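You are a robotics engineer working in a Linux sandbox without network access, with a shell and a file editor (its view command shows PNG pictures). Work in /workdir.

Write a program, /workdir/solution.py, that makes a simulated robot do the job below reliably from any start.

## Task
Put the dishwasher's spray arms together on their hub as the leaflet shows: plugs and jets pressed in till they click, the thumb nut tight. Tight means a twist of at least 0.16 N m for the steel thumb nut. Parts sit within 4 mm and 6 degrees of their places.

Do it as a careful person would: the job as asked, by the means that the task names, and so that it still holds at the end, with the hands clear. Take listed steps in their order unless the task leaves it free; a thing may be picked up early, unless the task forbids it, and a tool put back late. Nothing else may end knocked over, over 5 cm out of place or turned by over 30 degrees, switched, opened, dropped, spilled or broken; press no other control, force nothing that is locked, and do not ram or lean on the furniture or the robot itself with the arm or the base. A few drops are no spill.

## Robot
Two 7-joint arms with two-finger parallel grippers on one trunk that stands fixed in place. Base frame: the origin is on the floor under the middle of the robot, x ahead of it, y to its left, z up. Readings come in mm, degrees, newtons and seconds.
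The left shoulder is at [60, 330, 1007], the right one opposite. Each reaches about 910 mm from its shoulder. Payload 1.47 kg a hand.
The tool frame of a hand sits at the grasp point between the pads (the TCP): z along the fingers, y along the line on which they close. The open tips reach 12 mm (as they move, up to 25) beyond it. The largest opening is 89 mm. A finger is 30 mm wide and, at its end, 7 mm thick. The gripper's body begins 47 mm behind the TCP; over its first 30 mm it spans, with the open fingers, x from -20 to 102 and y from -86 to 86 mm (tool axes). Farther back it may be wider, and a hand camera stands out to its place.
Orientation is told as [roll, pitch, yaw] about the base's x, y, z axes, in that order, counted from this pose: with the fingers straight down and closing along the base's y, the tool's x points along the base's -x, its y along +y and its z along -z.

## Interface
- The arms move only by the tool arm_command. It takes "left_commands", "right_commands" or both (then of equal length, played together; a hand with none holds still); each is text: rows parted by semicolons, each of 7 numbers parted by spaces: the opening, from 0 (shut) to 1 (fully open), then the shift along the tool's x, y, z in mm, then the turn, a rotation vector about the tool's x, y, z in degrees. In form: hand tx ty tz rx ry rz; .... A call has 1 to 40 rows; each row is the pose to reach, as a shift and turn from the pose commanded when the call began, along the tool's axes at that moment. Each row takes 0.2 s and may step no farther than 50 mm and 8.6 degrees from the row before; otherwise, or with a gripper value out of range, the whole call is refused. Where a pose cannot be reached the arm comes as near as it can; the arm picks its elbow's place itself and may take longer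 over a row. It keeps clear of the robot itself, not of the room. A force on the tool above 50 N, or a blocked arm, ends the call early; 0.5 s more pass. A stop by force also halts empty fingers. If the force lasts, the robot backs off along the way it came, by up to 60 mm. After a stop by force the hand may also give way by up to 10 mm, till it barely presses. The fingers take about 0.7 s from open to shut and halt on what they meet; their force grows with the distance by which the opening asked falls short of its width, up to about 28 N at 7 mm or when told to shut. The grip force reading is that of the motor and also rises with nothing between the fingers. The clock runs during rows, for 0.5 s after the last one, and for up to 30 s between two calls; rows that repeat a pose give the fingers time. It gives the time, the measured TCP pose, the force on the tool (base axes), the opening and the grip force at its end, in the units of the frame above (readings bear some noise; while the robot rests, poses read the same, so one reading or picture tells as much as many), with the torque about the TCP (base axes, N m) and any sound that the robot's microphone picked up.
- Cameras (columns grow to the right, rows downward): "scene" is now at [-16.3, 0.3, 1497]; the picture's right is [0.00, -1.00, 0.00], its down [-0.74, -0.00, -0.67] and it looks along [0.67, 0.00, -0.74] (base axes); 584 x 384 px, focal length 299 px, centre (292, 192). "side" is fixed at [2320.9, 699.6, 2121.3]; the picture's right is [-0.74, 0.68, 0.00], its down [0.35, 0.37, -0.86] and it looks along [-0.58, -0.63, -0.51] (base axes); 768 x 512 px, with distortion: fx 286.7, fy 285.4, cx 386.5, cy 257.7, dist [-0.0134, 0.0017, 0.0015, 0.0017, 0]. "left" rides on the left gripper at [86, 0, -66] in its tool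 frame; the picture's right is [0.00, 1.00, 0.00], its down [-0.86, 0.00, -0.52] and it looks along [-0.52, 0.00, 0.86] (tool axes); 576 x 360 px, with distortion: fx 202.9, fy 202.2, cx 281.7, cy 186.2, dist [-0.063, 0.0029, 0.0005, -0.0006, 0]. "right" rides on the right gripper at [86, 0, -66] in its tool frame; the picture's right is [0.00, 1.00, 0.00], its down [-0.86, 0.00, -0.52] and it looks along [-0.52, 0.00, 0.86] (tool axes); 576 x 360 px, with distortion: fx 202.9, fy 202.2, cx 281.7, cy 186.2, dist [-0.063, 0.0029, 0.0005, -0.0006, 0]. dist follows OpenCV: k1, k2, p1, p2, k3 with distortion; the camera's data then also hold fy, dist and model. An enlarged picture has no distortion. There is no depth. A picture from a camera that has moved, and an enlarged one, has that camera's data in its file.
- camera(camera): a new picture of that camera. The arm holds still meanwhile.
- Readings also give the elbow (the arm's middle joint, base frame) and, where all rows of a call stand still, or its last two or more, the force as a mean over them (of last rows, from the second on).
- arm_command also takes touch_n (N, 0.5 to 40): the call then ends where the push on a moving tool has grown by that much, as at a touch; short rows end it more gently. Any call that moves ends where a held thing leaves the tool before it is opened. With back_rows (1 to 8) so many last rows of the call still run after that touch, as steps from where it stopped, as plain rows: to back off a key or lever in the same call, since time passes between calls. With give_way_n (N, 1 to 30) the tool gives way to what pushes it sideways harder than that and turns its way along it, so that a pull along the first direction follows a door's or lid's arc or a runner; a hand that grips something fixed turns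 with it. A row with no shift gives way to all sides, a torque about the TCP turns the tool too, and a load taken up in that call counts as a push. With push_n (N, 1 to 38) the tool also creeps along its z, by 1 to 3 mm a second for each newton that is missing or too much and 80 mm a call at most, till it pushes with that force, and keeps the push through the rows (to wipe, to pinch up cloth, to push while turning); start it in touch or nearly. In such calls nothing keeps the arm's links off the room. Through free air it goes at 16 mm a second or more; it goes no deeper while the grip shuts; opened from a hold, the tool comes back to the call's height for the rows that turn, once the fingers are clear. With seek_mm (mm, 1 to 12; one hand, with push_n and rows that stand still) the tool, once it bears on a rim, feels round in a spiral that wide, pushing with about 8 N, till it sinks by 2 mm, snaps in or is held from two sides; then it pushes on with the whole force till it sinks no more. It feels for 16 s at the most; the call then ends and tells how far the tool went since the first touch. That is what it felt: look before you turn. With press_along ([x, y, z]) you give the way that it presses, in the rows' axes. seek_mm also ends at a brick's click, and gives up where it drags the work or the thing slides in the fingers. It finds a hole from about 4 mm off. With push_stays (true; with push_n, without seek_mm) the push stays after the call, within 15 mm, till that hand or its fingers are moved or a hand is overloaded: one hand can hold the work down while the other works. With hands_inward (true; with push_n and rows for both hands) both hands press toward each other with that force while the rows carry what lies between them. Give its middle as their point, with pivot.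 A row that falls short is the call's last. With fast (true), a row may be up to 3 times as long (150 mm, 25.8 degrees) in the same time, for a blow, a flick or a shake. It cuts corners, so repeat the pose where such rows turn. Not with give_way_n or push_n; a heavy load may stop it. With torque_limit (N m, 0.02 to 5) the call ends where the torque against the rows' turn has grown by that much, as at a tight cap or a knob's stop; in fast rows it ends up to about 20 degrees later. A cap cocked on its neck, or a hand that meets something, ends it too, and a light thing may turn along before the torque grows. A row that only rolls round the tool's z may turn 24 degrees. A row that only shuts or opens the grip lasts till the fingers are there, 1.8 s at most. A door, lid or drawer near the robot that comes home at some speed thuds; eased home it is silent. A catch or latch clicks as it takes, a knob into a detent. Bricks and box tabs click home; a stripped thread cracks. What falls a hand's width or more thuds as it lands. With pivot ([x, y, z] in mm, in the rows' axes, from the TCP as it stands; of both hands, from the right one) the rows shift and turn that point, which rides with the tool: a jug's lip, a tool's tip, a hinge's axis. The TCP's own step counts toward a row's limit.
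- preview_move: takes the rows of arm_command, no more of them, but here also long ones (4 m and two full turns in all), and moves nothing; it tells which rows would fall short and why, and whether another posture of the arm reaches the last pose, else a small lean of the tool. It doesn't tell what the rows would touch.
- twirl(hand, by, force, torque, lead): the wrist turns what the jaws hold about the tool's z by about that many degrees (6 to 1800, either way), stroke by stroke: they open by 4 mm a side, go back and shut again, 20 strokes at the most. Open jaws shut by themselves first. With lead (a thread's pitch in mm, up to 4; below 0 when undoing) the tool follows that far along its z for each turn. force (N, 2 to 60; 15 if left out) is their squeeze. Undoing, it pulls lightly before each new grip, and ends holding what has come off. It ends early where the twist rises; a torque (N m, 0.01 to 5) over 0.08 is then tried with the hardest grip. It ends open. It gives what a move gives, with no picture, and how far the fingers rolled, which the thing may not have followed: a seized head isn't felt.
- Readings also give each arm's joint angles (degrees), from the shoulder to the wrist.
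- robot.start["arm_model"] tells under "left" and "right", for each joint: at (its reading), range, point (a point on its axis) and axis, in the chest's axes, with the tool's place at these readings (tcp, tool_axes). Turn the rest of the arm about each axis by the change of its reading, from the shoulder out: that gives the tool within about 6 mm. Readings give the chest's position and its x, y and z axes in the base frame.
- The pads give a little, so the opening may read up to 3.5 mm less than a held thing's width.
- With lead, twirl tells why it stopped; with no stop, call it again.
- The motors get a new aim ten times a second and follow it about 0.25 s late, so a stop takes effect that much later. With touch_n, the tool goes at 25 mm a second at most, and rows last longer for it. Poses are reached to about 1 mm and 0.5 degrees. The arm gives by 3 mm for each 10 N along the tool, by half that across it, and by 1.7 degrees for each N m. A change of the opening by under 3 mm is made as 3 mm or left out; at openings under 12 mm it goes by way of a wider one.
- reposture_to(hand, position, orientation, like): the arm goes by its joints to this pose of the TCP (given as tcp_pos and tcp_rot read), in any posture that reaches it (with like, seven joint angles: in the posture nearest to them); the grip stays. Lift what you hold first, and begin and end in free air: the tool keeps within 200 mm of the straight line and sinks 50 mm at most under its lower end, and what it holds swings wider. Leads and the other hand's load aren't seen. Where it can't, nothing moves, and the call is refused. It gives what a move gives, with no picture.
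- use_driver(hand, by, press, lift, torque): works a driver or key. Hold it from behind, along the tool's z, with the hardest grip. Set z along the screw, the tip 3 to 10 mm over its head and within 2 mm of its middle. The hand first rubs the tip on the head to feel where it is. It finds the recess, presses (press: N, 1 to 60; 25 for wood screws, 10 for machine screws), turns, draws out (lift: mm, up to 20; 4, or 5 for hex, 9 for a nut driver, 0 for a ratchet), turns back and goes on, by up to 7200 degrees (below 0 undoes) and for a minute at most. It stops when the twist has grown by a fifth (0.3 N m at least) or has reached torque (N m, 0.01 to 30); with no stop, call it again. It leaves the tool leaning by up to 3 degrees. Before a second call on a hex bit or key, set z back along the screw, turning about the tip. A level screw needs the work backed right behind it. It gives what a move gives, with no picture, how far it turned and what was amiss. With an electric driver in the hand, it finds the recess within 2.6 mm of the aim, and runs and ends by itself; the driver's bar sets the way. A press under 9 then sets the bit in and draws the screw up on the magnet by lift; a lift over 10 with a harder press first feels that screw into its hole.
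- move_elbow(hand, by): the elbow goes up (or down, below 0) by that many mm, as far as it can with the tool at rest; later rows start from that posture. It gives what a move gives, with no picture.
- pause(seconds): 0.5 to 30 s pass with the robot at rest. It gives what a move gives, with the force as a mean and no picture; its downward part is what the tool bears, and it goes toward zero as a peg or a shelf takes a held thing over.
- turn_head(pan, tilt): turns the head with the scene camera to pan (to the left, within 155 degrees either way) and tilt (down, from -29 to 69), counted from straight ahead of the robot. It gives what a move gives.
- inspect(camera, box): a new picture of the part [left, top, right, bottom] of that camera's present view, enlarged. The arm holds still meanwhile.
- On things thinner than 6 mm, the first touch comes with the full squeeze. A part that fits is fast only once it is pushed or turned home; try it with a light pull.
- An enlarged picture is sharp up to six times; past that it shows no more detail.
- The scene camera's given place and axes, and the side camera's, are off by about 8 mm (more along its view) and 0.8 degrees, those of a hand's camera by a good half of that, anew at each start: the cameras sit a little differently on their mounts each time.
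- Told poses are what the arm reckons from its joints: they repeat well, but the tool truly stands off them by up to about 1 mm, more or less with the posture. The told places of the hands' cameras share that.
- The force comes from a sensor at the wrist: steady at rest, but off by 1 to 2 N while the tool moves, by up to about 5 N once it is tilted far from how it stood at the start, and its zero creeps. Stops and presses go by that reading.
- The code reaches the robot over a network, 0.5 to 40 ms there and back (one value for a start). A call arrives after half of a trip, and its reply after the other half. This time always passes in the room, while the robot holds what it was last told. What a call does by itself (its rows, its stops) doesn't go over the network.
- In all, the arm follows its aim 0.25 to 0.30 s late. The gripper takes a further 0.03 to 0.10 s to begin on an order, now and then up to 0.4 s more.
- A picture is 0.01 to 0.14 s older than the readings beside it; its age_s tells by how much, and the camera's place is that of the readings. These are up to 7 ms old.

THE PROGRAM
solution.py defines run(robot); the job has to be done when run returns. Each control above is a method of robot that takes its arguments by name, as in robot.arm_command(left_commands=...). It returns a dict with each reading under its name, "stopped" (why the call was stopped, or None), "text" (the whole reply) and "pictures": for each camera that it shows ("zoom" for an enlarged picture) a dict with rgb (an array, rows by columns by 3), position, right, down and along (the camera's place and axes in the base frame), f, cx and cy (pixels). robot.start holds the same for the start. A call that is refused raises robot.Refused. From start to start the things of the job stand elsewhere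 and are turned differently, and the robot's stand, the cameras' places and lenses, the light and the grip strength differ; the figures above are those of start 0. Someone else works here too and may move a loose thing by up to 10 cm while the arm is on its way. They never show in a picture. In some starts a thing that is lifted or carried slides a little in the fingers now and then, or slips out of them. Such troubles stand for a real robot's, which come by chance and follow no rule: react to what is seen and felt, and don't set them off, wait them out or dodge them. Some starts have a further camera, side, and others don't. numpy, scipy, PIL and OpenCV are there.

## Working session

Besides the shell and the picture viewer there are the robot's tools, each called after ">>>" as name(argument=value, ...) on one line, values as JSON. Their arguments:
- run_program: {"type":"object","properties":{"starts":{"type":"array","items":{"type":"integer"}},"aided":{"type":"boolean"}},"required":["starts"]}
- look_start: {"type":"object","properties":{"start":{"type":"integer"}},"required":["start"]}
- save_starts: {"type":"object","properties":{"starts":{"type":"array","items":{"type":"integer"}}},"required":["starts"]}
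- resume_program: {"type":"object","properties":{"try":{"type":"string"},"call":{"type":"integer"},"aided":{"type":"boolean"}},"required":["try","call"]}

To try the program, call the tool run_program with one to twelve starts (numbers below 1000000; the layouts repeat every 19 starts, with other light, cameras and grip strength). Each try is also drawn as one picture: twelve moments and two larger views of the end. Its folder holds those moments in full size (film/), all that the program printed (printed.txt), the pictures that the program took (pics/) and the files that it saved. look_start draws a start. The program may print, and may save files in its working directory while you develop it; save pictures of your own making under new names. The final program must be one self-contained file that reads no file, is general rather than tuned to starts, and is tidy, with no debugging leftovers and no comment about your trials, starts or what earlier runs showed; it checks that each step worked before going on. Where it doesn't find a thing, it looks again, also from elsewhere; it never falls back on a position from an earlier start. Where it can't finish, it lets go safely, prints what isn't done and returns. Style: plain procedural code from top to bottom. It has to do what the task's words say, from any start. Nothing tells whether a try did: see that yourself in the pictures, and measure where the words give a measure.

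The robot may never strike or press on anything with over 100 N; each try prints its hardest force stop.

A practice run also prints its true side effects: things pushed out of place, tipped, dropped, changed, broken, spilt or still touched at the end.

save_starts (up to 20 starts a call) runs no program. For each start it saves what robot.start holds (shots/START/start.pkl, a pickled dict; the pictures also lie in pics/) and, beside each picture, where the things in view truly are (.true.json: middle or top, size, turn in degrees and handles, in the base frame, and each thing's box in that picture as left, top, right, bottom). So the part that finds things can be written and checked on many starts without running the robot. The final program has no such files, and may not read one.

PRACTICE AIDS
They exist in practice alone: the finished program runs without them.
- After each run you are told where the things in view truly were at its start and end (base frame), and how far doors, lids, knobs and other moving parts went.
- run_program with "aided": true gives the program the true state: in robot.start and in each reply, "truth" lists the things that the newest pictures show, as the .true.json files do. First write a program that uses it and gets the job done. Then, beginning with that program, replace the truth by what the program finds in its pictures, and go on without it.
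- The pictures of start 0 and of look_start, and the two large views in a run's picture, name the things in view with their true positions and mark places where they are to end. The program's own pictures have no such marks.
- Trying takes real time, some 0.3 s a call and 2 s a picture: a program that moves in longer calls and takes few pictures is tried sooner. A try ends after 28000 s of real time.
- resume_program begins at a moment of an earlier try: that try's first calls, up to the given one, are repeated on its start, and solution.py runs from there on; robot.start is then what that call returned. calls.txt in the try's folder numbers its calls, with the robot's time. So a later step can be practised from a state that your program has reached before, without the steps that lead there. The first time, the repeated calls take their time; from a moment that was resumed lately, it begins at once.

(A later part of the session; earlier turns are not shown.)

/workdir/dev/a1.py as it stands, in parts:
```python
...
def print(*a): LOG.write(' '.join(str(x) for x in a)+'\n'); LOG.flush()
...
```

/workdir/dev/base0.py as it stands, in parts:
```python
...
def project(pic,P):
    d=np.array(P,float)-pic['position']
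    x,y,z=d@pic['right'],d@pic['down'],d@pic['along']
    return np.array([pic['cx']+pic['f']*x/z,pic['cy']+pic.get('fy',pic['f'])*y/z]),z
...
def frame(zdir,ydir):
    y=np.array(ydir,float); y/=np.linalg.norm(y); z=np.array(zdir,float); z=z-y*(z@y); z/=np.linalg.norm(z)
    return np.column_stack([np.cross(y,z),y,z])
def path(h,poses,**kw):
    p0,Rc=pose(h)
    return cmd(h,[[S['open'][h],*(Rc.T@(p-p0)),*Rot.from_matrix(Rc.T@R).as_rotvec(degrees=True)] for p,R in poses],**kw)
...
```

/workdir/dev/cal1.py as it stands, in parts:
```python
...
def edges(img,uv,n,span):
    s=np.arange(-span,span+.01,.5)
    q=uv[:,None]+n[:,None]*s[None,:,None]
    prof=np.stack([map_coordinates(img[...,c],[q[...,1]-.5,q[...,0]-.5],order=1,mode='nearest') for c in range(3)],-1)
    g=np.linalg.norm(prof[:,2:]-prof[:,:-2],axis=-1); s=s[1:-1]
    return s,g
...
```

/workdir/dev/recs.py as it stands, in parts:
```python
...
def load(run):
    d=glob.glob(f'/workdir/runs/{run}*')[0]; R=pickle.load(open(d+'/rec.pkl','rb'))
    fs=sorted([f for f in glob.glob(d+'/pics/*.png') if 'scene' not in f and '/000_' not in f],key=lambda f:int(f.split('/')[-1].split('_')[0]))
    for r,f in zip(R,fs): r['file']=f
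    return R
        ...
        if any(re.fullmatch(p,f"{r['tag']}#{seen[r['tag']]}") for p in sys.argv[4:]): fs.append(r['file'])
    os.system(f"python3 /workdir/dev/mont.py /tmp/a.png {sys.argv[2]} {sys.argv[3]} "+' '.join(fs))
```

View /tmp/a.png

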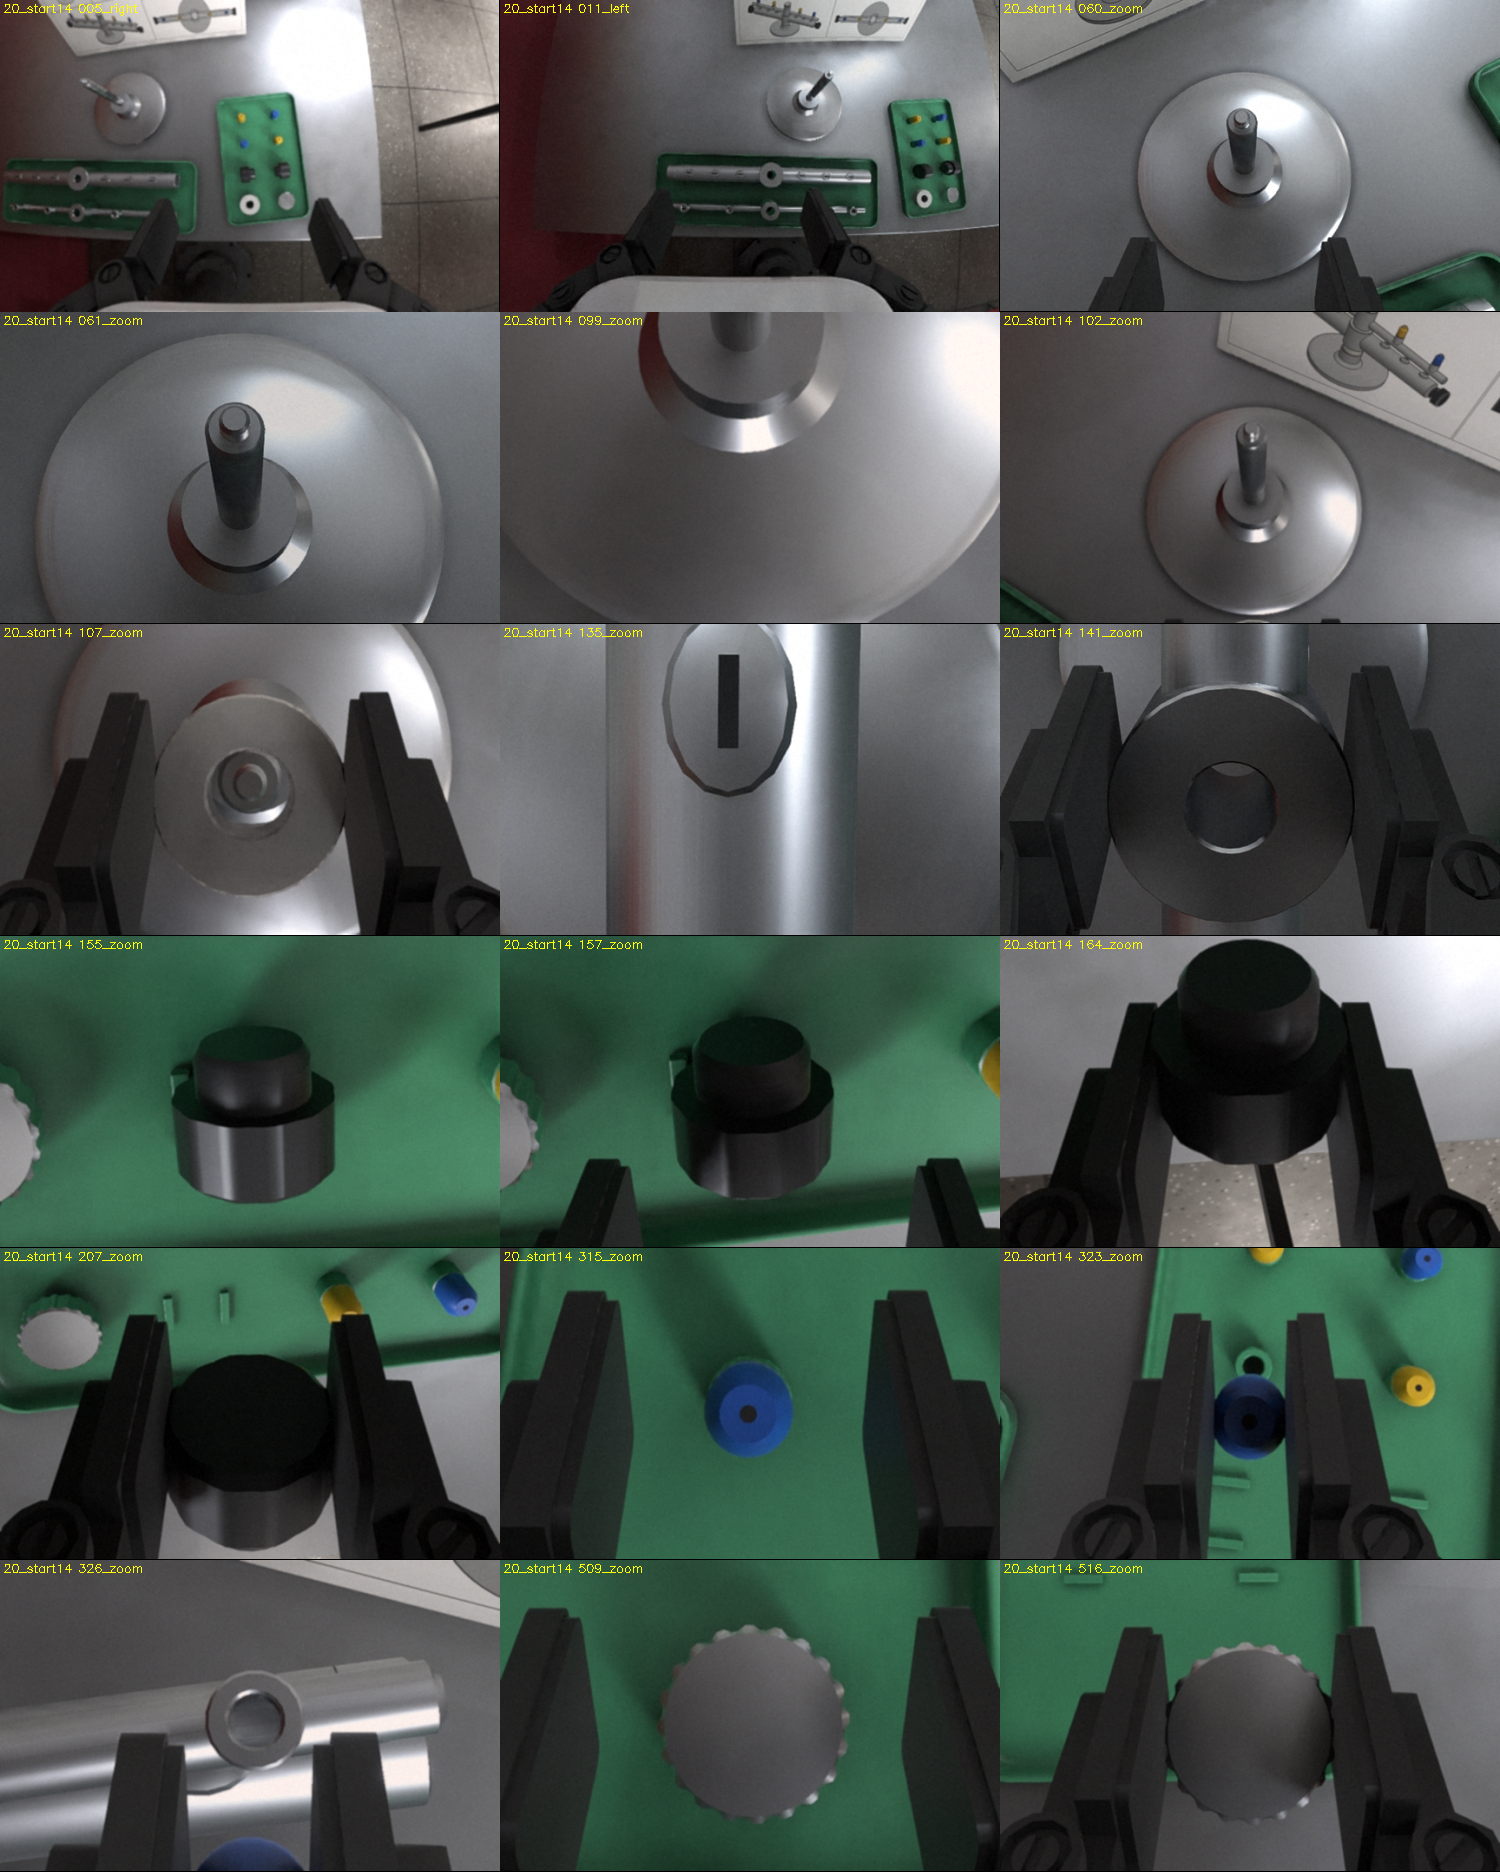

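```bash
cd /workdir; mkdir -p src; cat > src/10_geometry.py <<'E'


# ---------------------------------------------------------------- geometry

def turn(axis, degrees):
    return Rotation.from_rotvec(np.multiply(axis, degrees), degrees=True).as_matrix()


def rotvec(R):
    return Rotation.from_matrix(R).as_rotvec(degrees=True)


def heading(degrees):
    return turn(Z, degrees) @ X


def bearing(vector):
    return np.degrees(np.arctan2(vector[1], vector[0]))


def wrap(degrees, period=360):
    return (degrees + period / 2) % period - period / 2


def level(vector):
    return np.array([vector[0], vector[1], 0.0])


def leaning(toward, lean):
    """Tool axes: fingers down, leaning toward a bearing, the camera on the upper side."""
    return turn(Z, toward) @ turn(Y, -lean) @ np.diag([1.0, -1.0, -1.0])


def tip_length(width):
    """How far the fingertips reach beyond the TCP at this opening."""
    return np.sqrt(55 ** 2 - (width / 2 - 8.9) ** 2) - 30.0


def lowest_corner(R, width):
    """The lowest corner of the pads, from the TCP."""
    return R @ np.array([-15.0 if R[2, 0] > 0 else 15.0, 0.0, tip_length(width)])
E
cat > src/20_fit.py <<'E'


# ---------------------------------------------------------------- fitting shapes to pictures

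def placed(shape, p, R):
    """A shape's drums, moved by p and R."""
    return [(p + R @ foot, R @ axis, length, radius) for foot, axis, length, radius in shape]


def hidden(points, eye, drums):
    """Which points have one of the drums between them and the eye."""
    result = np.zeros(len(points), bool)
    sight = eye - points
    for foot, axis, length, radius in drums:
        if length < 1:
            continue
        height, climb = (points - foot) @ axis, sight @ axis + 1e-9
        off, drift = points - foot - np.outer(height, axis), sight - np.outer(climb, axis)
        a, b = (drift * drift).sum(1) + 1e-9, (off * drift).sum(1)
        root = np.sqrt(np.maximum(b * b - a * ((off * off).sum(1) - (radius - 0.25) ** 2), 0))
        ends = np.sort([(0.25 - height) / climb, (length - 0.25 - height) / climb], axis=0)
        enter = np.maximum(np.maximum((-b - root) / a, ends[0]), 0)
        result |= enter < np.minimum(np.minimum((root - b) / a, ends[1]), 1)
    return result


def outline(drums, eye, screens=(), fineness=1.0):
    """Points and tangents of the rims and flanks of the drums that the eye can see."""
    points, tangents = [], []
    for foot, axis, length, radius in drums:
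        across = np.cross(axis, eye - foot) + 1e-9
        across /= np.linalg.norm(across)
        facing = np.cross(across, axis)
        count = max(8, int(fineness * 13 * np.sqrt(radius)))
        angles = (np.arange(count)[:, None] + 0.5) * 2 * np.pi / count
        for height in {0, length}:
            points.append(foot + height * axis + radius * (np.cos(angles) * facing + np.sin(angles) * across))
            tangents.append(np.cos(angles) * across - np.sin(angles) * facing)
        near = radius / ((eye - foot) @ facing + 1e-9)
        if length > 4 and near < 0.9:
            count = max(2, int(fineness * 2 * np.sqrt(length)))
            heights = (np.arange(count)[:, None] + 0.5) * length / count
            for side in (-across, across):
                points.append(foot + heights * axis + radius * (near * facing + np.sqrt(1 - near * near) * side))
                tangents.append(np.tile(axis, (count, 1)))
    points, tangents = np.vstack(points), np.vstack(tangents)
    seen = ~hidden(points, eye, list(drums) + list(screens))
    return points[seen], tangents[seen]


def project(view, points):
    d = (points - view['eye']) @ view['axes'].T
    return view['centre'] + view['f'] * d[..., :2] / np.maximum(d[..., 2:], 1.0)


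def sight_point(view, pixel, z):
    """Where the line of sight through a pixel meets the height z."""
    ray = np.append((pixel - view['centre']) / view['f'], 1.0) @ view['axes']
    return view['eye'] + ray * (z - view['eye'][2]) / min(ray[2], -0.01)


def pixel_size(view, point):
    return max((point - view['eye']) @ view['axes'][2], 30.0) / view['f']


def normals_in(view, points, tangents):
    along = project(view, points + 0.1 * tangents) - project(view, points)
    return along[:, ::-1] * [1, -1] / (np.linalg.norm(along, axis=1, keepdims=True) + 1e-9)


def sample(image, pixels):
    """The image's values at these pixels; zero outside it."""
    flat = (pixels.reshape(-1, pixels.shape[-2], 2) - 0.5).astype(np.float32)
    return cv2.remap(image, flat, None, cv2.INTER_LINEAR).reshape(pixels.shape[:-1] + image.shape[2:])


def edge_field(view, blur):
    """Per pixel: the strength (0 to 1) of the edge there, as a vector at twice its normal's angle."""
    blur = max(0.7, round(blur * 2) / 2)
    if blur not in view['fields']:
        image = cv2.GaussianBlur(view['tone'], (0, 0), blur)
        gx, gy = (cv2.Sobel(image, -1, dx, 1 - dx, scale=0.125) for dx in (1, 0))
        xx, xy, yy = (gx * gx).sum(2), (gx * gy).sum(2), (gy * gy).sum(2)
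        floor = 4 * np.median(xx + yy) + (0.012 / blur) ** 2
        view['fields'][blur] = np.dstack([xx - yy, 2 * xy]) / (xx + yy + floor)[..., None]
    return view['fields'][blur]


def sweep(view, shape, p, R, reach, step, screens=(), plane=(X, Y)):
    """Slides a shape's outline over a grid round p. Gives the places and how well each lies on edges."""
    points, tangents = outline(placed(shape, p, R), view['eye'], screens, 0.55)
    ticks = np.arange(-(reach // step), reach // step + 1) * step
    shifts = ticks[:, None, None] * plane[0] + ticks[None, :, None] * plane[1]
    if len(points) < 4:
        return p + shifts, np.zeros(shifts.shape[:2])
    n = normals_in(view, points, tangents)
    doubled = np.column_stack([n[:, 0] ** 2 - n[:, 1] ** 2, 2 * n[:, 0] * n[:, 1]])
    pixels = project(view, points + shifts[:, :, None])
    free = sample(view['free'], pixels)
    match = (sample(edge_field(view, 0.6 * step / pixel_size(view, p)), pixels) * doubled).sum(-1) * free
    return p + shifts, match.sum(-1) / np.maximum(free.sum(-1), 0.6 * len(points))


def best_of(view, shape, poses, reach, step, screens=(), plane=(X, Y)):
    """The best (score, p, R) of the sweeps round several poses."""
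    best = (-1.0,) + tuple(poses[0])
    for p, R in poses:
        places, scores = sweep(view, shape, p, R, reach, step, screens, plane)
        if scores.max() > best[0]:
            best = scores.max(), places.reshape(-1, 3)[scores.argmax()], R
    return best


def find_edges(view, points, tangents, span):
    """Per outline point: its pixel, its normal, the way to the nearest clear edge, and that edge's strength."""
    pixels, normals = project(view, points), normals_in(view, points, tangents)
    ticks = np.arange(-np.ceil(2 * span) - 3, np.ceil(2 * span) + 4) / 2
    probes = pixels[:, None] + normals[:, None] * ticks[:, None]
    sideways = normals[:, None, ::-1] * [1.5, -1.5]
    profile = sum(sample(view['smooth'], probes + k * sideways) for k in (-1, 0, 1)) / 3
    slope = np.linalg.norm(profile[:, 4:] - profile[:, :-4], axis=2) / 2
    ticks = ticks[2:-2]
    middle = slope[:, 1:-1]
    peaks = (middle >= slope[:, :-2]) & (middle > slope[:, 2:])
    pick = (peaks * middle * np.exp(-1.2 * (ticks[1:-1] / span) ** 2)).argmax(1)
    row = np.arange(len(points))
    before, top, after = slope[row, pick], middle[row, pick], slope[row, pick + 2]
    way = ticks[pick + 1] + 0.25 * np.clip((after - before) / (2 * top - before - after + 1e-9), -1, 1)
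    strength = peaks[row, pick] * top ** 2 / (top ** 2 + view['grain'] ** 2)
    return pixels, normals, way, strength


def fit(view, shape, p, R, freedom, screens=(), frame=np.eye(3), span=2.5):
    """Pulls a shape onto the picture's edges. Gives (quality, p, R).

    freedom tells how far it may plausibly shift along (mm) and turn about (degrees) the frame's axes;
    quality is the share of its outline that ends up on an edge."""
    freedom, total, quality = np.array(freedom, float), np.zeros(6), 0.0
    size = pixel_size(view, p)
    for reach in (span, span, 0.7 * span, 0.45 * span, 0.8, 0.8, 0.6, 0.6):
        points, tangents = outline(placed(shape, p, R), view['eye'], screens)
        count = len(points)
        free = sample(view['free'], project(view, points)) > 0.9 if count else []
        if np.sum(free) < 8:
            return 0.0, p, R
        points, tangents = points[free], tangents[free]
        reach = max(reach / size, 2.0)
        pixels, normals, way, strength = find_edges(view, points, tangents, reach)
        motions = list(frame.T) + [np.cross(axis, points - p) * np.pi / 180 for axis in frame.T]
        slopes = np.column_stack([((project(view, points + 0.1 * m) - pixels) * normals).sum(1) * 10
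                                  for m in motions]) * freedom
        change = np.zeros(6)
        for _ in range(4):
            weight = strength / (1 + ((way - slopes @ change) / (0.4 * reach)) ** 2) ** 2 * (size / 0.6) ** 2
            change = np.linalg.solve(slopes.T @ (slopes * weight[:, None]) + np.eye(6),
                                     slopes.T @ (weight * way) - total)
        total += change
        p, R = p + frame @ (change * freedom)[:3], turn(frame @ (change * freedom)[3:], 1) @ R
        close = np.exp(-((way - slopes @ change) / max(0.5 / size, 1.0)) ** 2)
        quality = (strength * close).sum() / max(len(points), 0.5 * count)
    return quality, p, R


def make_view(picture, correction, tool, width):
    """Readies a picture for fitting: the camera's corrected place, and where the hand blocks the sight."""
    axes = np.array([picture['right'], picture['down'], picture['along']], float)
    tone = np.sqrt(np.asarray(picture['rgb'], np.float32) / 255 + 0.01)
    smooth = cv2.GaussianBlur(tone, (0, 0), 1.0)
    view = {'eye': np.array(picture['position'], float) + correction[:3] @ axes,
            'axes': turn(correction[3:], 1).T @ axes, 'f': picture['f'],
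            'centre': np.array([picture['cx'], picture['cy']]), 'rgb': picture['rgb'], 'tone': tone,
            'smooth': smooth, 'fields': {}, 'free': np.ones(tone.shape[:2], np.float32),
            'grain': 0.003 + 1.2 * np.median(np.linalg.norm(smooth[2:] - smooth[:-2], axis=2))}
    tip = tip_length(width)
    boxes = [(-20, 25, -90, 90, -80, -47)]
    for side in (-1, 1):
        for x, inner, outer, front in ((15.5, -0.5, 8, 0.5), (15.5, 4, 14, -14), (15, 2, 40, -36)):
            boxes.append((-x, x, side * (width / 2 + inner), side * (width / 2 + outer), -50, tip + front))
    for box in boxes:
        corners = np.array([[x, y, z] for x in box[0:2] for y in box[2:4] for z in box[4:6]], float)
        hull = cv2.convexHull(project(view, tool[0] + corners @ tool[1].T).astype(np.int32))
        cv2.fillConvexPoly(view['free'], hull, 0.0)
    return view


def solve_mount(sightings):
    """From one point's fits in many views: the camera's shift and turn on its mount, the point, the misfit."""
    def misses(unknown):
        result = []
        for eye, axes, point in sightings:
            told = axes @ (point - eye)
            miss = turn(unknown[3:6], 1) @ told + unknown[:3] - axes @ (unknown[6:] - eye)
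            ray = told / np.linalg.norm(told)
            result.append((miss - 0.8 * ray * (miss @ ray)) / 0.4)
        return np.concatenate(result + [unknown[:3] / 4, unknown[3:6] / 0.45])
    best = least_squares(misses, np.append(np.zeros(6), sightings[0][2]), loss='soft_l1', f_scale=2.0)
    return best.x[:6], best.x[6:], 0.4 * np.abs(best.fun[:-6]).max()
E
cat > src/00_head.py <<'E'
import cv2
import numpy as np
from scipy.optimize import least_squares
from scipy.spatial.transform import Rotation

X, Y, Z = np.eye(3)
E
cat > dev/off.py <<'E'
import sys,glob; sys.path.insert(0,'/workdir/dev'); import recs
for f in sorted(glob.glob('/workdir/src/[012]*.py')): exec(compile(open(f).read(),f,'exec'))
np.set_printoptions(suppress=True,precision=2,linewidth=200)
I3=np.eye(3)
def V(r,corr=None):
    pic=dict(r['cam'],rgb=cv2.imread(r['file'])[:,:,::-1].copy()); return make_view(pic,np.zeros(6) if corr is None else corr[r['h']],r['pose'],r['w'])
def TR(r,name,near=None):
    T=[t for t in r['truth'] if name in t['name']]
    if near is None: near=r['pose'][0]
    return min(T,key=lambda t:np.linalg.norm(np.array(t['centre'])-near))
def draw(view,drums,screens=(),mask=True,gain=True):
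    im=(np.clip(view['tone']**2/np.percentile(view['tone']**2,97),0,1)**.6*255).astype(np.uint8)[:,:,::-1].copy() if gain else view['rgb'][:,:,::-1].copy()
    if mask: cv2.drawContours(im,cv2.findContours((view['free']<.5).astype(np.uint8),cv2.RETR_LIST,cv2.CHAIN_APPROX_NONE)[0],-1,(255,255,0),1)
    if len(drums):
      for u in project(view,outline(drums,view['eye'],screens)[0]): cv2.circle(im,(int((u[0]-.5)*8),int((u[1]-.5)*8)),9,(0,0,255),-1,cv2.LINE_AA,3)
    return im
def sheet(ims,cols,W=500,labels=None):
    H=int(W*360/576); out=[]
    for i,im in enumerate(ims):
        c=cv2.resize(im,(W,H),interpolation=cv2.INTER_AREA)
        if labels: cv2.putText(c,labels[i],(3,12),0,0.42,(0,255,255),1)
        out.append(c)
    while len(out)%cols: out.append(out[0]*0)
    cv2.imwrite('/tmp/a.png',np.vstack([np.hstack(out[i:i+cols]) for i in range(0,len(out),cols)]))
def drum(z0,z1,r,x=0): return (np.array([x,0,z0],float),Z,z1-z0,r)
def calib(R,verbose=True):
    corr={}
    for h,name,shape in(('right','ring',[drum(12,12,19.8),drum(12,12,8.8)]),('left','thick',[drum(38,38,23.7),drum(38,38,8.9)])):
        S=[]
        for r in R:
            if r['tag']=='cal '+name:
                v=V(r); t=TR(r,name); p=np.array(t['centre'][:2]+[744.])
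                s,p,_=best_of(v,shape,[(p,I3)],16,1.5); q,p,_=fit(v,shape,p,I3,[5,5,8,0,0,0]); S.append((v['eye'],v['axes'],p+shape[0][0]))
        c,P,m=solve_mount(S); corr[h]=c
        if verbose: print(h,c,P-shape[0][0]-np.array(t['centre'][:2]+[744.]),round(m,2),round(s,2),round(q,2))
    return corr
E
cat > /tmp/t.py <<'E'
exec(open('/workdir/dev/off.py').read())
R=recs.load('020'); corr=calib(R); import pickle; pickle.dump(corr,open('/tmp/corr.pkl','wb'))
G=lambda tag:[r for r in R if r['tag']==tag]
def scan(items,zs,rs,n=6):
    M=np.zeros((len(zs),len(rs)))
    a=np.arange(90)[:,None]*2*np.pi/90
    for v,p,Rm in items:
        F=edge_field(v,1.0)
        for i,z in enumerate(zs):
            c=np.cos(a)*Rm[:,0]+np.sin(a)*Rm[:,1]; t=np.cos(a)*Rm[:,1]-np.sin(a)*Rm[:,0]
            nn=normals_in(v,p+z*Rm[:,2]+10*c,t); d=np.c_[nn[:,0]**2-nn[:,1]**2,2*nn[:,0]*nn[:,1]]
            M[i]+=(sample(F,project(v,p+z*Rm[:,2]+rs[:,None,None]*c))*d).sum(-1).mean(-1)/len(items)
    from scipy.ndimage import maximum_filter
    pk=np.argwhere((M==maximum_filter(M,(7,5)))); pk=sorted(pk,key=lambda ij:-M[tuple(ij)])[:n]
    return [(round(zs[i],1),round(rs[j],2),round(M[i,j],2)) for i,j in pk]
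fl=lambda L:' '.join(f'({z:g},{r:g}:{s:g})' for z,r,s in L)
hub=[drum(0,4,85),drum(22,35,20),drum(35,119,8),drum(129,129,3)]
it=[]
for r in G('hub')+G('hubwide')+G('hubwide for ring')+G('hubwide for thick')[:0]:
    v=V(r,corr); p=np.array(TR(r,'hub')['centre'][:2]+[740.]); q,p2,_=fit(v,hub,p,I3,[3,3,0,0,0,0]); print(q,p2-p); it.append((v,p2,I3))
print('hub base',fl(scan(it,np.arange(-2,14,.5),np.arange(70,90,.25))))
print('hub mid',fl(scan(it,np.arange(5,42,.5),np.arange(5,35,.25))))
print('hub top',fl(scan(it,np.arange(110,135,.5),np.arange(2,10,.1))))
for name,tags,z0,shape,zs,rs in(('ring',['cal ring'],744,[drum(0,12,20),drum(12,12,8.8)],np.arange(-2,15,.5),np.arange(6,23,.1)),('thick',['cal thick'],744,[drum(38,38,23.7),drum(38,38,8.9)],np.arange(30,42,.5),np.arange(6,26,.1)),
   ('thin',['pre80 thin','pre25 thin'],744,[drum(36,36,17.7),drum(36,36,9)],np.arange(30,42,.5),np.arange(6,26,.1)),
   ('rinse jet',['pre80 blue','pre25 blue','pre25 yellow'],746,[drum(9,20,8),drum(25,25,5),drum(25,25,1.5)],np.arange(5,29,.5),np.arange(1,10,.1)),('nut',['pre80 nut','pre25 nut'],744,[drum(17,17,15.6)],np.arange(10,22,.5),np.arange(12,19,.1))):
    it=[]
    for r in sum((G(t) for t in tags),[]):
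        v=V(r,corr); p=np.array(TR(r,name)['centre'][:2]+[z0],float); q,p2,_=fit(v,shape,p,I3,[3,3,0,0,0,0]); it.append((v,p2,I3))
    print(name,round(q,2),p2-p,fl(scan(it,zs,rs)))
E
python3 /tmp/t.py
```

```text
right [ 1.11 -1.42 -1.49  0.07 -0.29 -0.  ] [ 0.38 -0.46 -2.  ] 0.19 0.98 0.84
left [ 3.91  2.89 -6.69 -0.12  0.1  -0.02] [ 1.38 -0.06 -0.16] 0.3 0.63 0.84
0.3804791239890205 [ 1.45 -0.55  0.  ]
0.3993303166245275 [ 1.25 -0.82  0.  ]
0.3928680517961682 [ 0.72 -0.24  0.  ]
0.4082856501617747 [ 1.17 -0.44  0.  ]
0.40769307354611295 [ 1.12 -0.7   0.  ]
0.5277917013127373 [-0.42 -0.66  0.  ]
hub base (7.5,85:0.65) (7,88.5:0.32) (-2,82:0.11) (-2,74.75:0.08) (10,70:0.07) (-2,79.75:0.07)
hub mid (11,30:0.7) (35,21.75:0.63) (32.5,7.75:0.43) (23.5,6:0.35) (20,8:0.2) (33.5,12.25:0.11)
hub top (123,7.1:0.72) (129.5,2.8:0.72) (119.5,8.2:0.61) (131.5,3.4:0.52) (129,4.2:0.49) (124.5,4.5:0.47)
ring 0.67 [ 0.49 -0.33  0.  ] (11,8.4:0.94) (11,19.7:0.91) (1.5,8:0.48) (1.5,20:0.46) (9,7.1:0.31) (-1.5,10.2:0.24)
thick 0.8 [ 1.58 -0.03  0.  ] (38,8.7:0.92) (38,23.6:0.8) (39,23.2:0.73) (41,6.2:0.12) (40.5,6.5:0.12) (34.5,6.2:0.1)
thin 0.74 [ 1.06 -1.1   0.  ] (35.5,8.7:0.89) (35.5,17.7:0.81) (37,9.2:0.79) (37,17.1:0.74) (41.5,6:0.04) (40.5,11.6:0.01)
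rinse jet 0.88 [ 0.76 -0.08  0.  ] (24.5,1.4:0.97) (19.5,8:0.86) (24.5,4.9:0.69) (5.5,7.9:0.44) (7.5,3.6:0.32) (28.5,3.3:0)
nut 0.69 [ 0.73 -0.09  0.  ] (16.5,15.7:0.5) (15,17.3:0.32) (10,16.7:0.24) (18.5,18.9:0.03) (16,12:0) (10,12.1:0)
```

```bash
cd /workdir; cat > src/05_shapes.py <<'E'


def drum(low, high, radius, at=0.0):
    """An upright cylinder (foot, axis, length, radius); with no height, just a circle."""
    return at * X + low * Z, Z, high - low, radius


def tube(start, end, radius, height):
    return start * X + height * Z, X, end - start, radius


# The parts' shapes in mm. Each goes into its seat along its -z, with its origin in front.
SOCKETS = (170, -170, 80, -80)
JET = [drum(0, 9, 4), drum(9, 20, 8), drum(25, 25, 5), drum(25, 25, 1.5)]
SHAPES = {
    'hub': [drum(1, 7.5, 85), drum(11, 11, 30), drum(20, 35, 21.8), drum(35, 120, 8), drum(122.5, 122.5, 7),
            drum(122.5, 128, 4), drum(129, 129, 2.9)],
    'ring': [drum(0, 12, 19.8), drum(12, 12, 8.5)],
    'thick arm': [drum(0, 38, 23.7), drum(38, 38, 8.7), tube(-205, 205, 16, 19)],
    'thin arm': [drum(0, 36, 17.7), drum(36, 36, 8.7), tube(-205, 205, 6.5, 18)]
                + [part for at in SOCKETS for part in (drum(20, 29, 8.5, at), drum(29, 29, 5, at))],
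    'plug': [drum(0, 0, 9.5), drum(2, 11, 11.3), drum(11, 29, 16.8)],
    'blue jet': JET,
    'yellow jet': JET,
    'nut': [drum(0, 15.5, 16.8), drum(17, 17, 15.7)],
}
E
cat >> dev/off.py <<'E'
def scan(items,zs,rs,n=6):
    M=np.zeros((len(zs),len(rs)))
    a=np.arange(90)[:,None]*2*np.pi/90
    for v,p,Rm in items:
        F=edge_field(v,1.0)
        for i,z in enumerate(zs):
            c=np.cos(a)*Rm[:,0]+np.sin(a)*Rm[:,1]; t=np.cos(a)*Rm[:,1]-np.sin(a)*Rm[:,0]
            nn=normals_in(v,p+z*Rm[:,2]+10*c,t); d=np.c_[nn[:,0]**2-nn[:,1]**2,2*nn[:,0]*nn[:,1]]
            M[i]+=(sample(F,project(v,p+z*Rm[:,2]+rs[:,None,None]*c))*d).sum(-1).mean(-1)/len(items)
    from scipy.ndimage import maximum_filter
    pk=np.argwhere((M==maximum_filter(M,(7,5)))); pk=sorted(pk,key=lambda ij:-M[tuple(ij)])[:n]
    return ' '.join(f'({zs[i]:.1f},{rs[j]:.1f}:{M[i,j]:.2f})' for i,j in pk)
def tpose(t):
    c=np.array(t['centre'],float); n=t['name']
    if 'plug' in n:
        R=turn(Z,t['yaw'])@turn(X,-90); return c-14.5*R[:,2],R
    R=turn(Z,t['yaw']); return c-Z*t['size'][2]/2,R
NAME={'hub':'hub','ring':'ring','thick arm':'thick','thin arm':'thin','plug':'plug','blue jet':'blue','yellow jet':'yellow','nut':'nut'}
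E
cat > /tmp/t.py <<'E'
exec(open('/workdir/dev/off.py').read())
import pickle
R=recs.load('020'); corr=pickle.load(open('/tmp/corr.pkl','rb'))
G=lambda tag:[r for r in R if r['tag']==tag]
ims=[];lab=[]
for tag,i,k in(('pre90 plug',1,'plug'),('pre90 plug',3,'plug'),('lift plug',0,'plug'),('lift plug',1,'plug'),('tube end',0,'thick arm'),('tube end',2,'thick arm'),('socket',0,'thin arm'),('socket',2,'thin arm'),('lift blue',0,'blue jet'),('pre wide thin',1,'thin arm'),('hub',1,'hub'),('near ring',0,'ring')):
    r=G(tag)[i]; v=V(r,corr) if r['zoom'] else None
    if v is None: r=G('pre80 thin')[1]; v=V(r,corr)
    p,Rm=tpose(TR(r,NAME[k]))
    if tag.startswith(('lift','near')): v['free'][:]=1
    q,p2,R2=fit(v,SHAPES[k],p,Rm,[3,3,1.5,0,0,2]); ims.append(draw(v,placed(SHAPES[k],p2,R2))); lab.append(f'{tag} q={q:.2f} {p2-p} {rotvec(R2@Rm.T)[2]:.1f}')
    if k=='plug': print(scan([(v,p2,R2)],np.arange(-3,33,.25),np.arange(8,19,.1)))
    if tag=='socket':
        at=min(SOCKETS,key=lambda a:np.linalg.norm(p2+a*R2[:,0]-r['pose'][0])); print(scan([(v,p2+at*R2[:,0],R2)],np.arange(27,31,.5),np.arange(3,10,.1)))
sheet(ims,3,500,lab)
E
python3 /tmp/t.py
```

```text
(0.2,10.2:0.76) (11.0,16.6:0.63) (26.8,17.1:0.45) (11.0,12.0:0.40) (8.8,12.1:0.33) (28.5,15.3:0.32)
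(27.8,16.9:0.63) (29.5,14.7:0.51) (11.8,16.9:0.45) (1.5,11.1:0.38) (1.0,10.6:0.38) (2.2,11.7:0.37)
(0.8,10.0:0.74) (1.8,10.8:0.53) (-0.2,8.6:0.39) (-0.8,8.1:0.37) (11.2,16.6:0.35) (26.0,17.1:0.33)
(29.2,16.4:0.67) (31.2,14.6:0.64) (30.2,15.7:0.44) (28.2,17.2:0.42) (14.5,16.9:0.39) (13.5,16.5:0.38)
(29.5,7.7:0.79) (28.0,8.4:0.72) (30.5,5.1:0.71) (27.5,4.5:0.64) (27.0,6.8:0.01) (29.5,9.7:-0.00)
(30.0,8.3:0.75) (30.0,7.7:0.71) (30.5,5.1:0.70) (30.5,4.4:0.57) (30.5,6.5:0.00) (30.5,9.2:-0.07)
```

View /tmp/a.png

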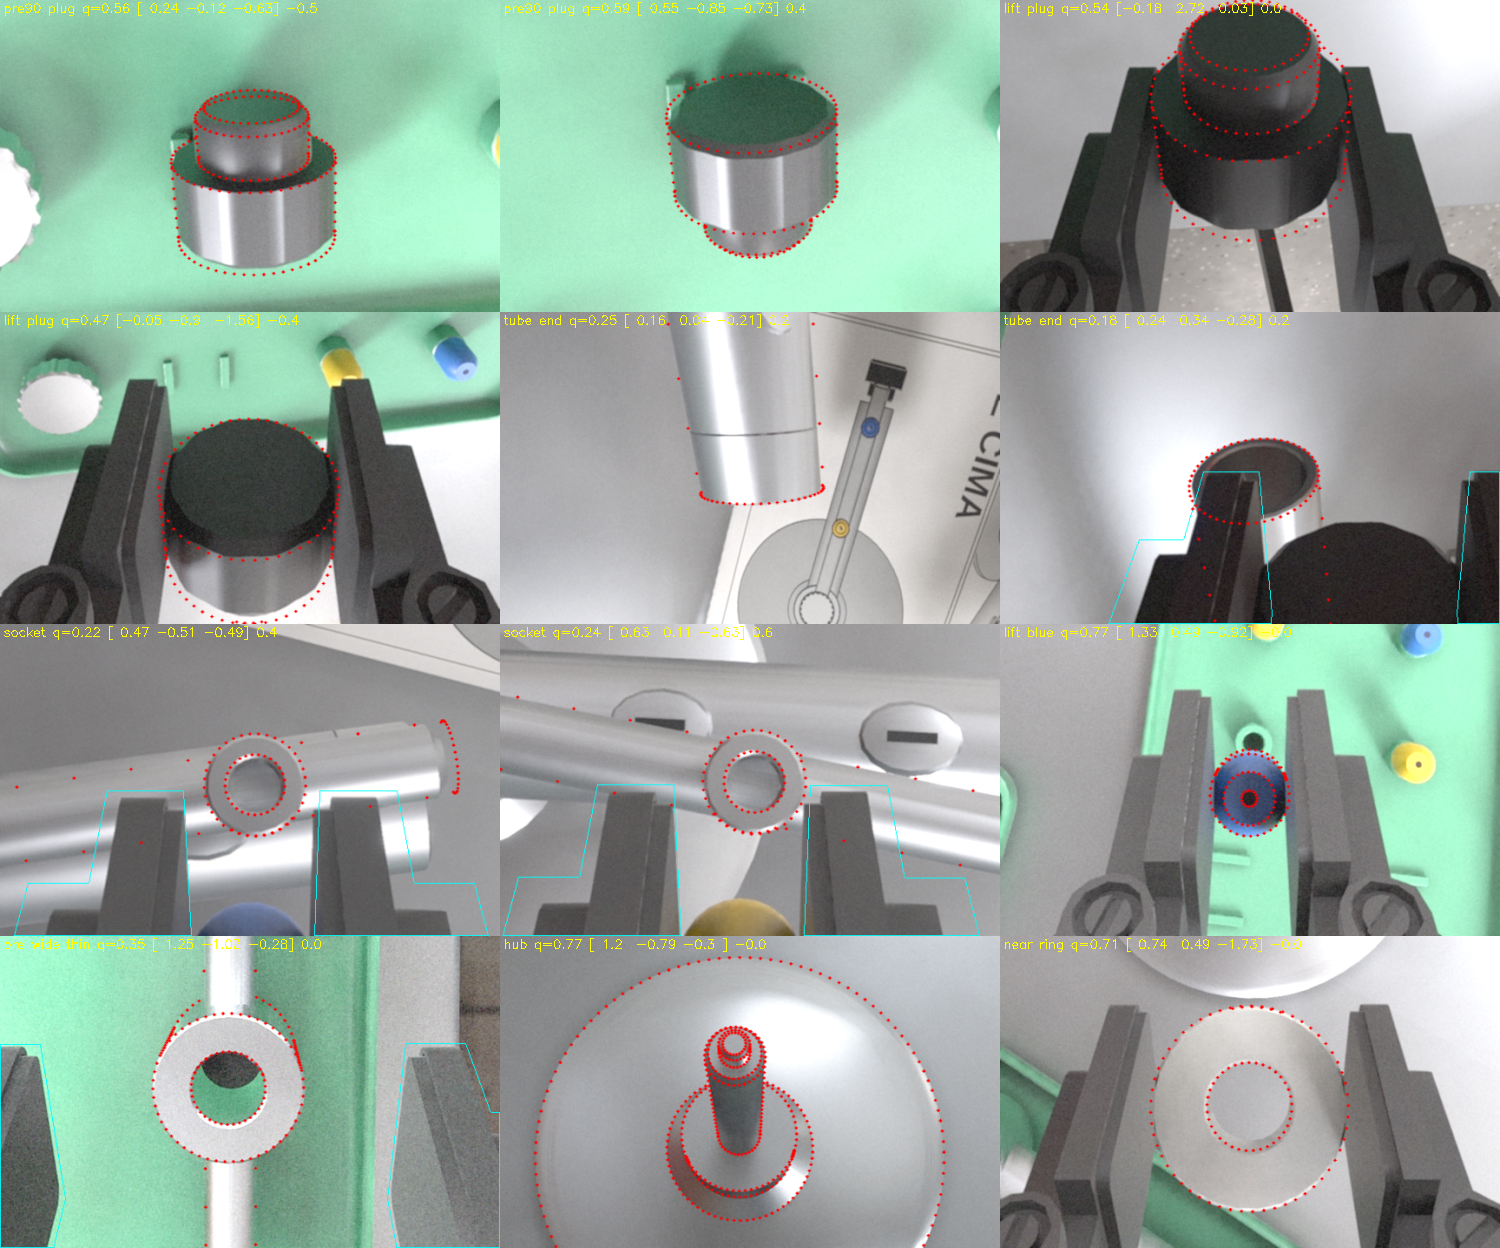

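```bash
cd /workdir; python3 - <<'E'
s=open('src/20_fit.py').read()
s=s.replace('def outline(drums, eye, screens=(), fineness=1.0):','def outline(drums, eye, screens, spacing):')
s=s.replace("count = max(8, int(fineness * 13 * np.sqrt(radius)))","count = int(np.clip(2 * np.pi * radius / spacing, 12, 80))")
s=s.replace("count = max(2, int(fineness * 2 * np.sqrt(length)))","count = int(np.clip(length / spacing / 2, 2, 100))")
s=s.replace("view['eye'], screens, 0.55)","view['eye'], screens, 3 * step)")
s=s.replace("""    if len(points) < 4:
        return p + shifts, np.zeros(shifts.shape[:2])
""","""    inside = in_picture(view, points)
    if inside.sum() < 4:
        return p + shifts, np.zeros(shifts.shape[:2])
    points, tangents = points[inside], tangents[inside]
""")
s=s.replace("""        points, tangents = outline(placed(shape, p, R), view['eye'], screens)
        count = len(points)
        free = sample(view['free'], project(view, points)) > 0.9 if count else []
        if np.sum(free) < 8:
            return 0.0, p, R
""","""        points, tangents = outline(placed(shape, p, R), view['eye'], screens, 7 * size)
        count = in_picture(view, points).sum()
        free = sample(view['free'], project(view, points)) > 0.9 if count else []
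        if np.sum(free) < 12:
            return 0.0, p, R
""")
s=s.replace("""def sight_point(""","""def in_picture(view, points):
    pixels = project(view, points)
    return ((pixels > 0) & (pixels < view['free'].shape[::-1])).all(-1)


def sight_point(""")
s=s.replace("""def make_view(picture, correction, tool, width):
    \"\"\"Readies a picture for fitting: the camera's corrected place, and where the hand blocks the sight.\"\"\"""","""def make_view(picture, correction):
    \"\"\"Readies a picture for fitting, with the camera's place corrected.\"\"\"""")
s=s.replace("    view = {'eye'","    return {'eye'")
s=s.replace("""    tip = tip_length(width)
""","""

def block_out(view, points):
    \"\"\"Marks the hull of these points as a part of the picture that shows nothing of the table.\"\"\"
    cv2.fillConvexPoly(view['free'], cv2.convexHull(project(view, points).astype(np.int32)), 0.0)


def block_hand(view, p, R, width):
    tip = tip_length(width)
""")
s=s.replace("""        hull = cv2.convexHull(project(view, tool[0] + corners @ tool[1].T).astype(np.int32))
        cv2.fillConvexPoly(view['free'], hull, 0.0)
    return view
""","""        block_out(view, p + corners @ R.T)
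""")
open('src/20_fit.py','w').write(s)
s=open('src/05_shapes.py').read()
s=s.replace("tube(-205, 205, 16, 19)]","tube(-205, 205, 15.2, 19),\n                  tube(-205, -205, 11.8, 19), tube(205, 205, 11.8, 19)]").replace("tube(-205, 205, 6.5, 18)","tube(-202, 202, 6, 18)")
s=s.replace("drum(20, 29, 8.5, at), drum(29, 29, 5, at)","drum(20, 29.5, 8.2, at), drum(29.5, 29.5, 4.9, at)")
s=s.replace("[drum(0, 0, 9.5), drum(2, 11, 11.3), drum(11, 29, 16.8)]","[drum(0, 0, 10), drum(2, 11, 11.4), drum(11, 27, 16.8), drum(29, 29, 15)]")
s+='''HEIGHT = {'ring': 12, 'thick arm': 38, 'thin arm': 36, 'plug': 29, 'blue jet': 25, 'yellow jet': 25, 'nut': 17}
WIDTH = {'ring': 40, 'thick arm': 48, 'thin arm': 36, 'plug': 34, 'blue jet': 16, 'yellow jet': 16, 'nut': 34}
SEAT = {'ring': 35, 'thick arm': 47, 'thin arm': 85, 'nut': 122}  # undersides above the table, once mounted
GRIP_HEIGHT = {'ring': 2.5, 'thick arm': 18, 'thin arm': 16, 'blue jet': 11.5, 'yellow jet': 11.5, 'nut': 4.5}
STUD_TOP, TRAY_FLOOR, TUBE_HEIGHT, TUBE_END, PLUG_STUB, SOCKET_TOP, JET_STEM = 129, 4, 19, 205, 11, 29.5, 9
PITCH = 1.25

SHOULDER = {'left': np.array([60.0, 330.0, 1007.0]), 'right': np.array([60.0, -330.0, 1007.0])}
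SIDE = {'left': 1, 'right': -1}

state = {}


class Trouble(Exception):
    """A step didn't work out; it may be tried again."""
'''
open('src/05_shapes.py','w').write(s)
E
cat >> src/10_geometry.py <<'E'


def radial(hand, point):
    return bearing(point - SHOULDER[hand])


def slack(hand, p, R):
    """How many mm of reach the arm has to spare at this pose."""
    wrist = p - 247 * R[:, 2] - SHOULDER[hand]
    along = wrist @ R[:, 2]
    return 645 - np.hypot(along, np.linalg.norm(wrist - along * R[:, 2]) - 76)
E
cat > src/30_motion.py <<'E'


# ---------------------------------------------------------------- moving

def call(control, **arguments):
    """Works one of the robot's controls, keeps its readings and counts the clicks heard."""
    reply = getattr(state['robot'], control)(**arguments)
    state['readings'].update(reply)
    for line in reply['text'].lower().splitlines():
        if line.startswith('heard'):
            state['clicks'] += line.count('snap') + line.count('click')
    return reply


def reading(hand, name):
    return np.array(state['readings'][f'{hand}_{name}'], float)


def pose(hand):
    R = Rotation.from_euler('xyz', reading(hand, 'tcp_rot'), degrees=True).as_matrix()
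    return reading(hand, 'tcp_pos'), R @ np.diag([-1.0, 1.0, -1.0])


def position(hand):
    return reading(hand, 'tcp_pos')


def rows(hand, poses):
    p0, R0 = pose(hand)
    opening = min(state['opening'][hand] / 88.8, 1.0)
    return '; '.join(' '.join(f'{v:.3f}' for v in (opening, *(p - p0) @ R0, *rotvec(R0.T @ R))) for p, R in poses)


def line(hand, p, R, step, hold):
    """Evenly spaced poses from where the hand is to p and R."""
    p0, R0 = pose(hand)
    swing = np.zeros(3) if R is None else rotvec(R @ R0.T)
    count = int(np.clip(np.ceil(max(np.linalg.norm(p - p0) / step, np.linalg.norm(swing) / 7)), 1, 40 - hold))
    return [(p0 + (p - p0) * k / count, turn(swing, k / count) @ R0) for k in [*range(1, count + 1)] + [count] * hold]


def follow(hand, poses, **options):
    """Runs the hand through the poses. Tells whether it was stopped on the way."""
    reply = call('arm_command', **{hand + '_commands': rows(hand, poses)}, **options)
    check_held(hand)
    return bool(reply['stopped'])


def check_held(hand):
    held = state['held'][hand]
    if held and reading(hand, 'gripper_width') < 0.6 * WIDTH[held['name']]:
        state['held'][hand] = None
        raise Trouble(f"the {held['name']} slipped out of the fingers")


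def move(hand, p, R=None, step=30, hold=1, **options):
    return follow(hand, line(hand, p, R, step, hold), **options)


def shift(hand, by, **options):
    return move(hand, position(hand) + by, **options)


def set_fingers(hand, opening):
    state['opening'][hand] = opening
    if opening:
        state['held'][hand] = None
    follow(hand, [pose(hand)])
    return reading(hand, 'gripper_width')


def reposture(hand, p, R):
    """Goes to a pose by the joints, in the posture with the elbow up and the wrist unwound."""
    angles = Rotation.from_matrix(R @ np.diag([-1.0, 1.0, -1.0])).as_euler('xyz', degrees=True)
    call('reposture_to', hand=hand, position=p.tolist(), orientation=angles.tolist(), like=[4, -15, 0, 135, 0, 45, 4])
    check_held(hand)


def arrive(hand, p, R, step=30):
    """A straight move that has to get there."""
    move(hand, p, R, step)
    if np.linalg.norm(position(hand) - p) > 3:
        move(hand, p, R, step)
    if np.linalg.norm(position(hand) - p) > 6 or np.linalg.norm(rotvec(R @ pose(hand)[1].T)) > 4:
        raise Trouble(f'the {hand} hand did not get to where it was sent')


def rise(hand):
    """Lifts the hand to a height at which it and its load clear all that is on the table."""
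    lack = state['table'][hand] + 190 - position(hand)[2]
    if lack > 8:
        shift(hand, lack * Z, step=20, hold=0)


def travel(hand, p, R, opening=None):
    """Goes to a pose by way of the clear height."""
    above = p + max(state['table'][hand] + 190 - p[2], 0) * Z
    if np.linalg.norm(level(p - position(hand))) > 40 or np.linalg.norm(rotvec(R @ pose(hand)[1].T)) > 25:
        rise(hand)
        joints = reading(hand, 'joint angles')
        if abs(joints[2]) > 75 or abs(joints[4]) > 110 or np.linalg.norm(rotvec(R @ pose(hand)[1].T)) > 120:
            park(hand)
        state['opening'][hand] = opening or state['opening'][hand]
        move(hand, above, R, hold=0)
        if np.linalg.norm(position(hand) - above) > 25 or np.linalg.norm(rotvec(R @ pose(hand)[1].T)) > 8:
            reposture(hand, above, R)
    state['opening'][hand] = opening or state['opening'][hand]
    arrive(hand, p, R)


def park(hand):
    """Takes the hand out of the way, to its own side."""
    p, R = np.array([470.0, 430.0 * SIDE[hand], 980.0]), leaning(10 * SIDE[hand], 15)
    if np.linalg.norm(position(hand) - p) > 20 or np.linalg.norm(rotvec(R @ pose(hand)[1].T)) > 10:
        rise(hand)
        if np.linalg.norm(rotvec(R @ pose(hand)[1].T)) < 150:
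            move(hand, p, R, hold=0)
        joints = reading(hand, 'joint angles')
        if np.linalg.norm(position(hand) - p) > 20 or np.abs(joints[[2, 4, 6]]).max() > 60:
            reposture(hand, p, R)


def creep(hand, p, R, direction, stations):
    """Comes up to a pose along a direction, mending the sideways error at each station short of it."""
    for short in stations:
        arrive(hand, p - short * direction, R, step=15)


def unload(hand, free_force):
    """Gives way to the force on the hand till it is about gone, so that nothing springs when the fingers open."""
    for _ in range(8):
        load = reading(hand, 'ft_force') - free_force
        if np.linalg.norm(load) < 3:
            return
        shift(hand, 0.55 * load, step=5)
E
cat > src/40_see.py <<'E'


# ---------------------------------------------------------------- seeing

def note_lens(hand):
    """Keeps the hand camera's lens and its place on the tool."""
    picture = state['robot'].start['pictures'].get(hand) or call('camera', camera=hand)['pictures'][hand]
    p, R = pose(hand)
    state['lens'][hand] = {
        'eye': (np.array(picture['position']) - p) @ R,
        'axes': np.array([picture['right'], picture['down'], picture['along']]) @ R,
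        'f': picture['f'], 'centre': np.array([picture['cx'], picture['cy']]),
        'k1': picture.get('dist', [0.0])[0], 'size': np.array(picture['rgb'].shape[1::-1])}


def look(hand, at=None, half=None, into_hand=False):
    """An undistorted picture from the hand's camera: all of it, or some mm (half) round a point."""
    lens, (p, R) = state['lens'][hand], pose(hand)
    middle = extent = lens['size'] / 2
    if at is not None:
        d = lens['axes'] @ ((at - p) @ R - lens['eye'])
        flat = np.clip(d[:2] / max(d[2], 30.0), -1.6, 1.6)
        extent = extent * np.clip(half * lens['f'] / max(d[2], 30.0) / extent[1], 1 / 6, 1)
        middle = np.clip(lens['centre'] + lens['f'] * flat * (1 + lens['k1'] * flat @ flat),
                         extent, lens['size'] - extent)
    box = [int(round(v)) for v in (*(middle - extent), *(middle + extent))]
    view = make_view(call('inspect', camera=hand, box=box)['pictures']['zoom'], state['correction'][hand])
    if not into_hand:
        block_hand(view, p, R, float(reading(hand, 'gripper_width')))
        held = state['held'][hand]
        for part in placed(SHAPES[held['name']], p + R @ held['p'], R @ held['R']) if held else []:
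            foot, axis, length, radius = part
            points = outline([(foot - 1.5 * axis, axis, length + 3, radius + 1.5)], view['eye'], (), 4)[0]
            block_out(view, points[(points - view['eye']) @ view['axes'][2] > 10])
    return view


def lookouts(hand):
    """Takes the hand to one place after another from which its camera overlooks the table."""
    for x, y, z, toward in ((570, 200, 1010, 0), (640, 30, 1000, -20), (620, 380, 1000, 0), (700, 200, 980, -10)):
        travel(hand, np.array([x, y * SIDE[hand], z], float), leaning(toward * SIDE[hand], 33),
               None if state['held'][hand] else 88.8)
        yield look(hand)


def colour_mask(view, kind):
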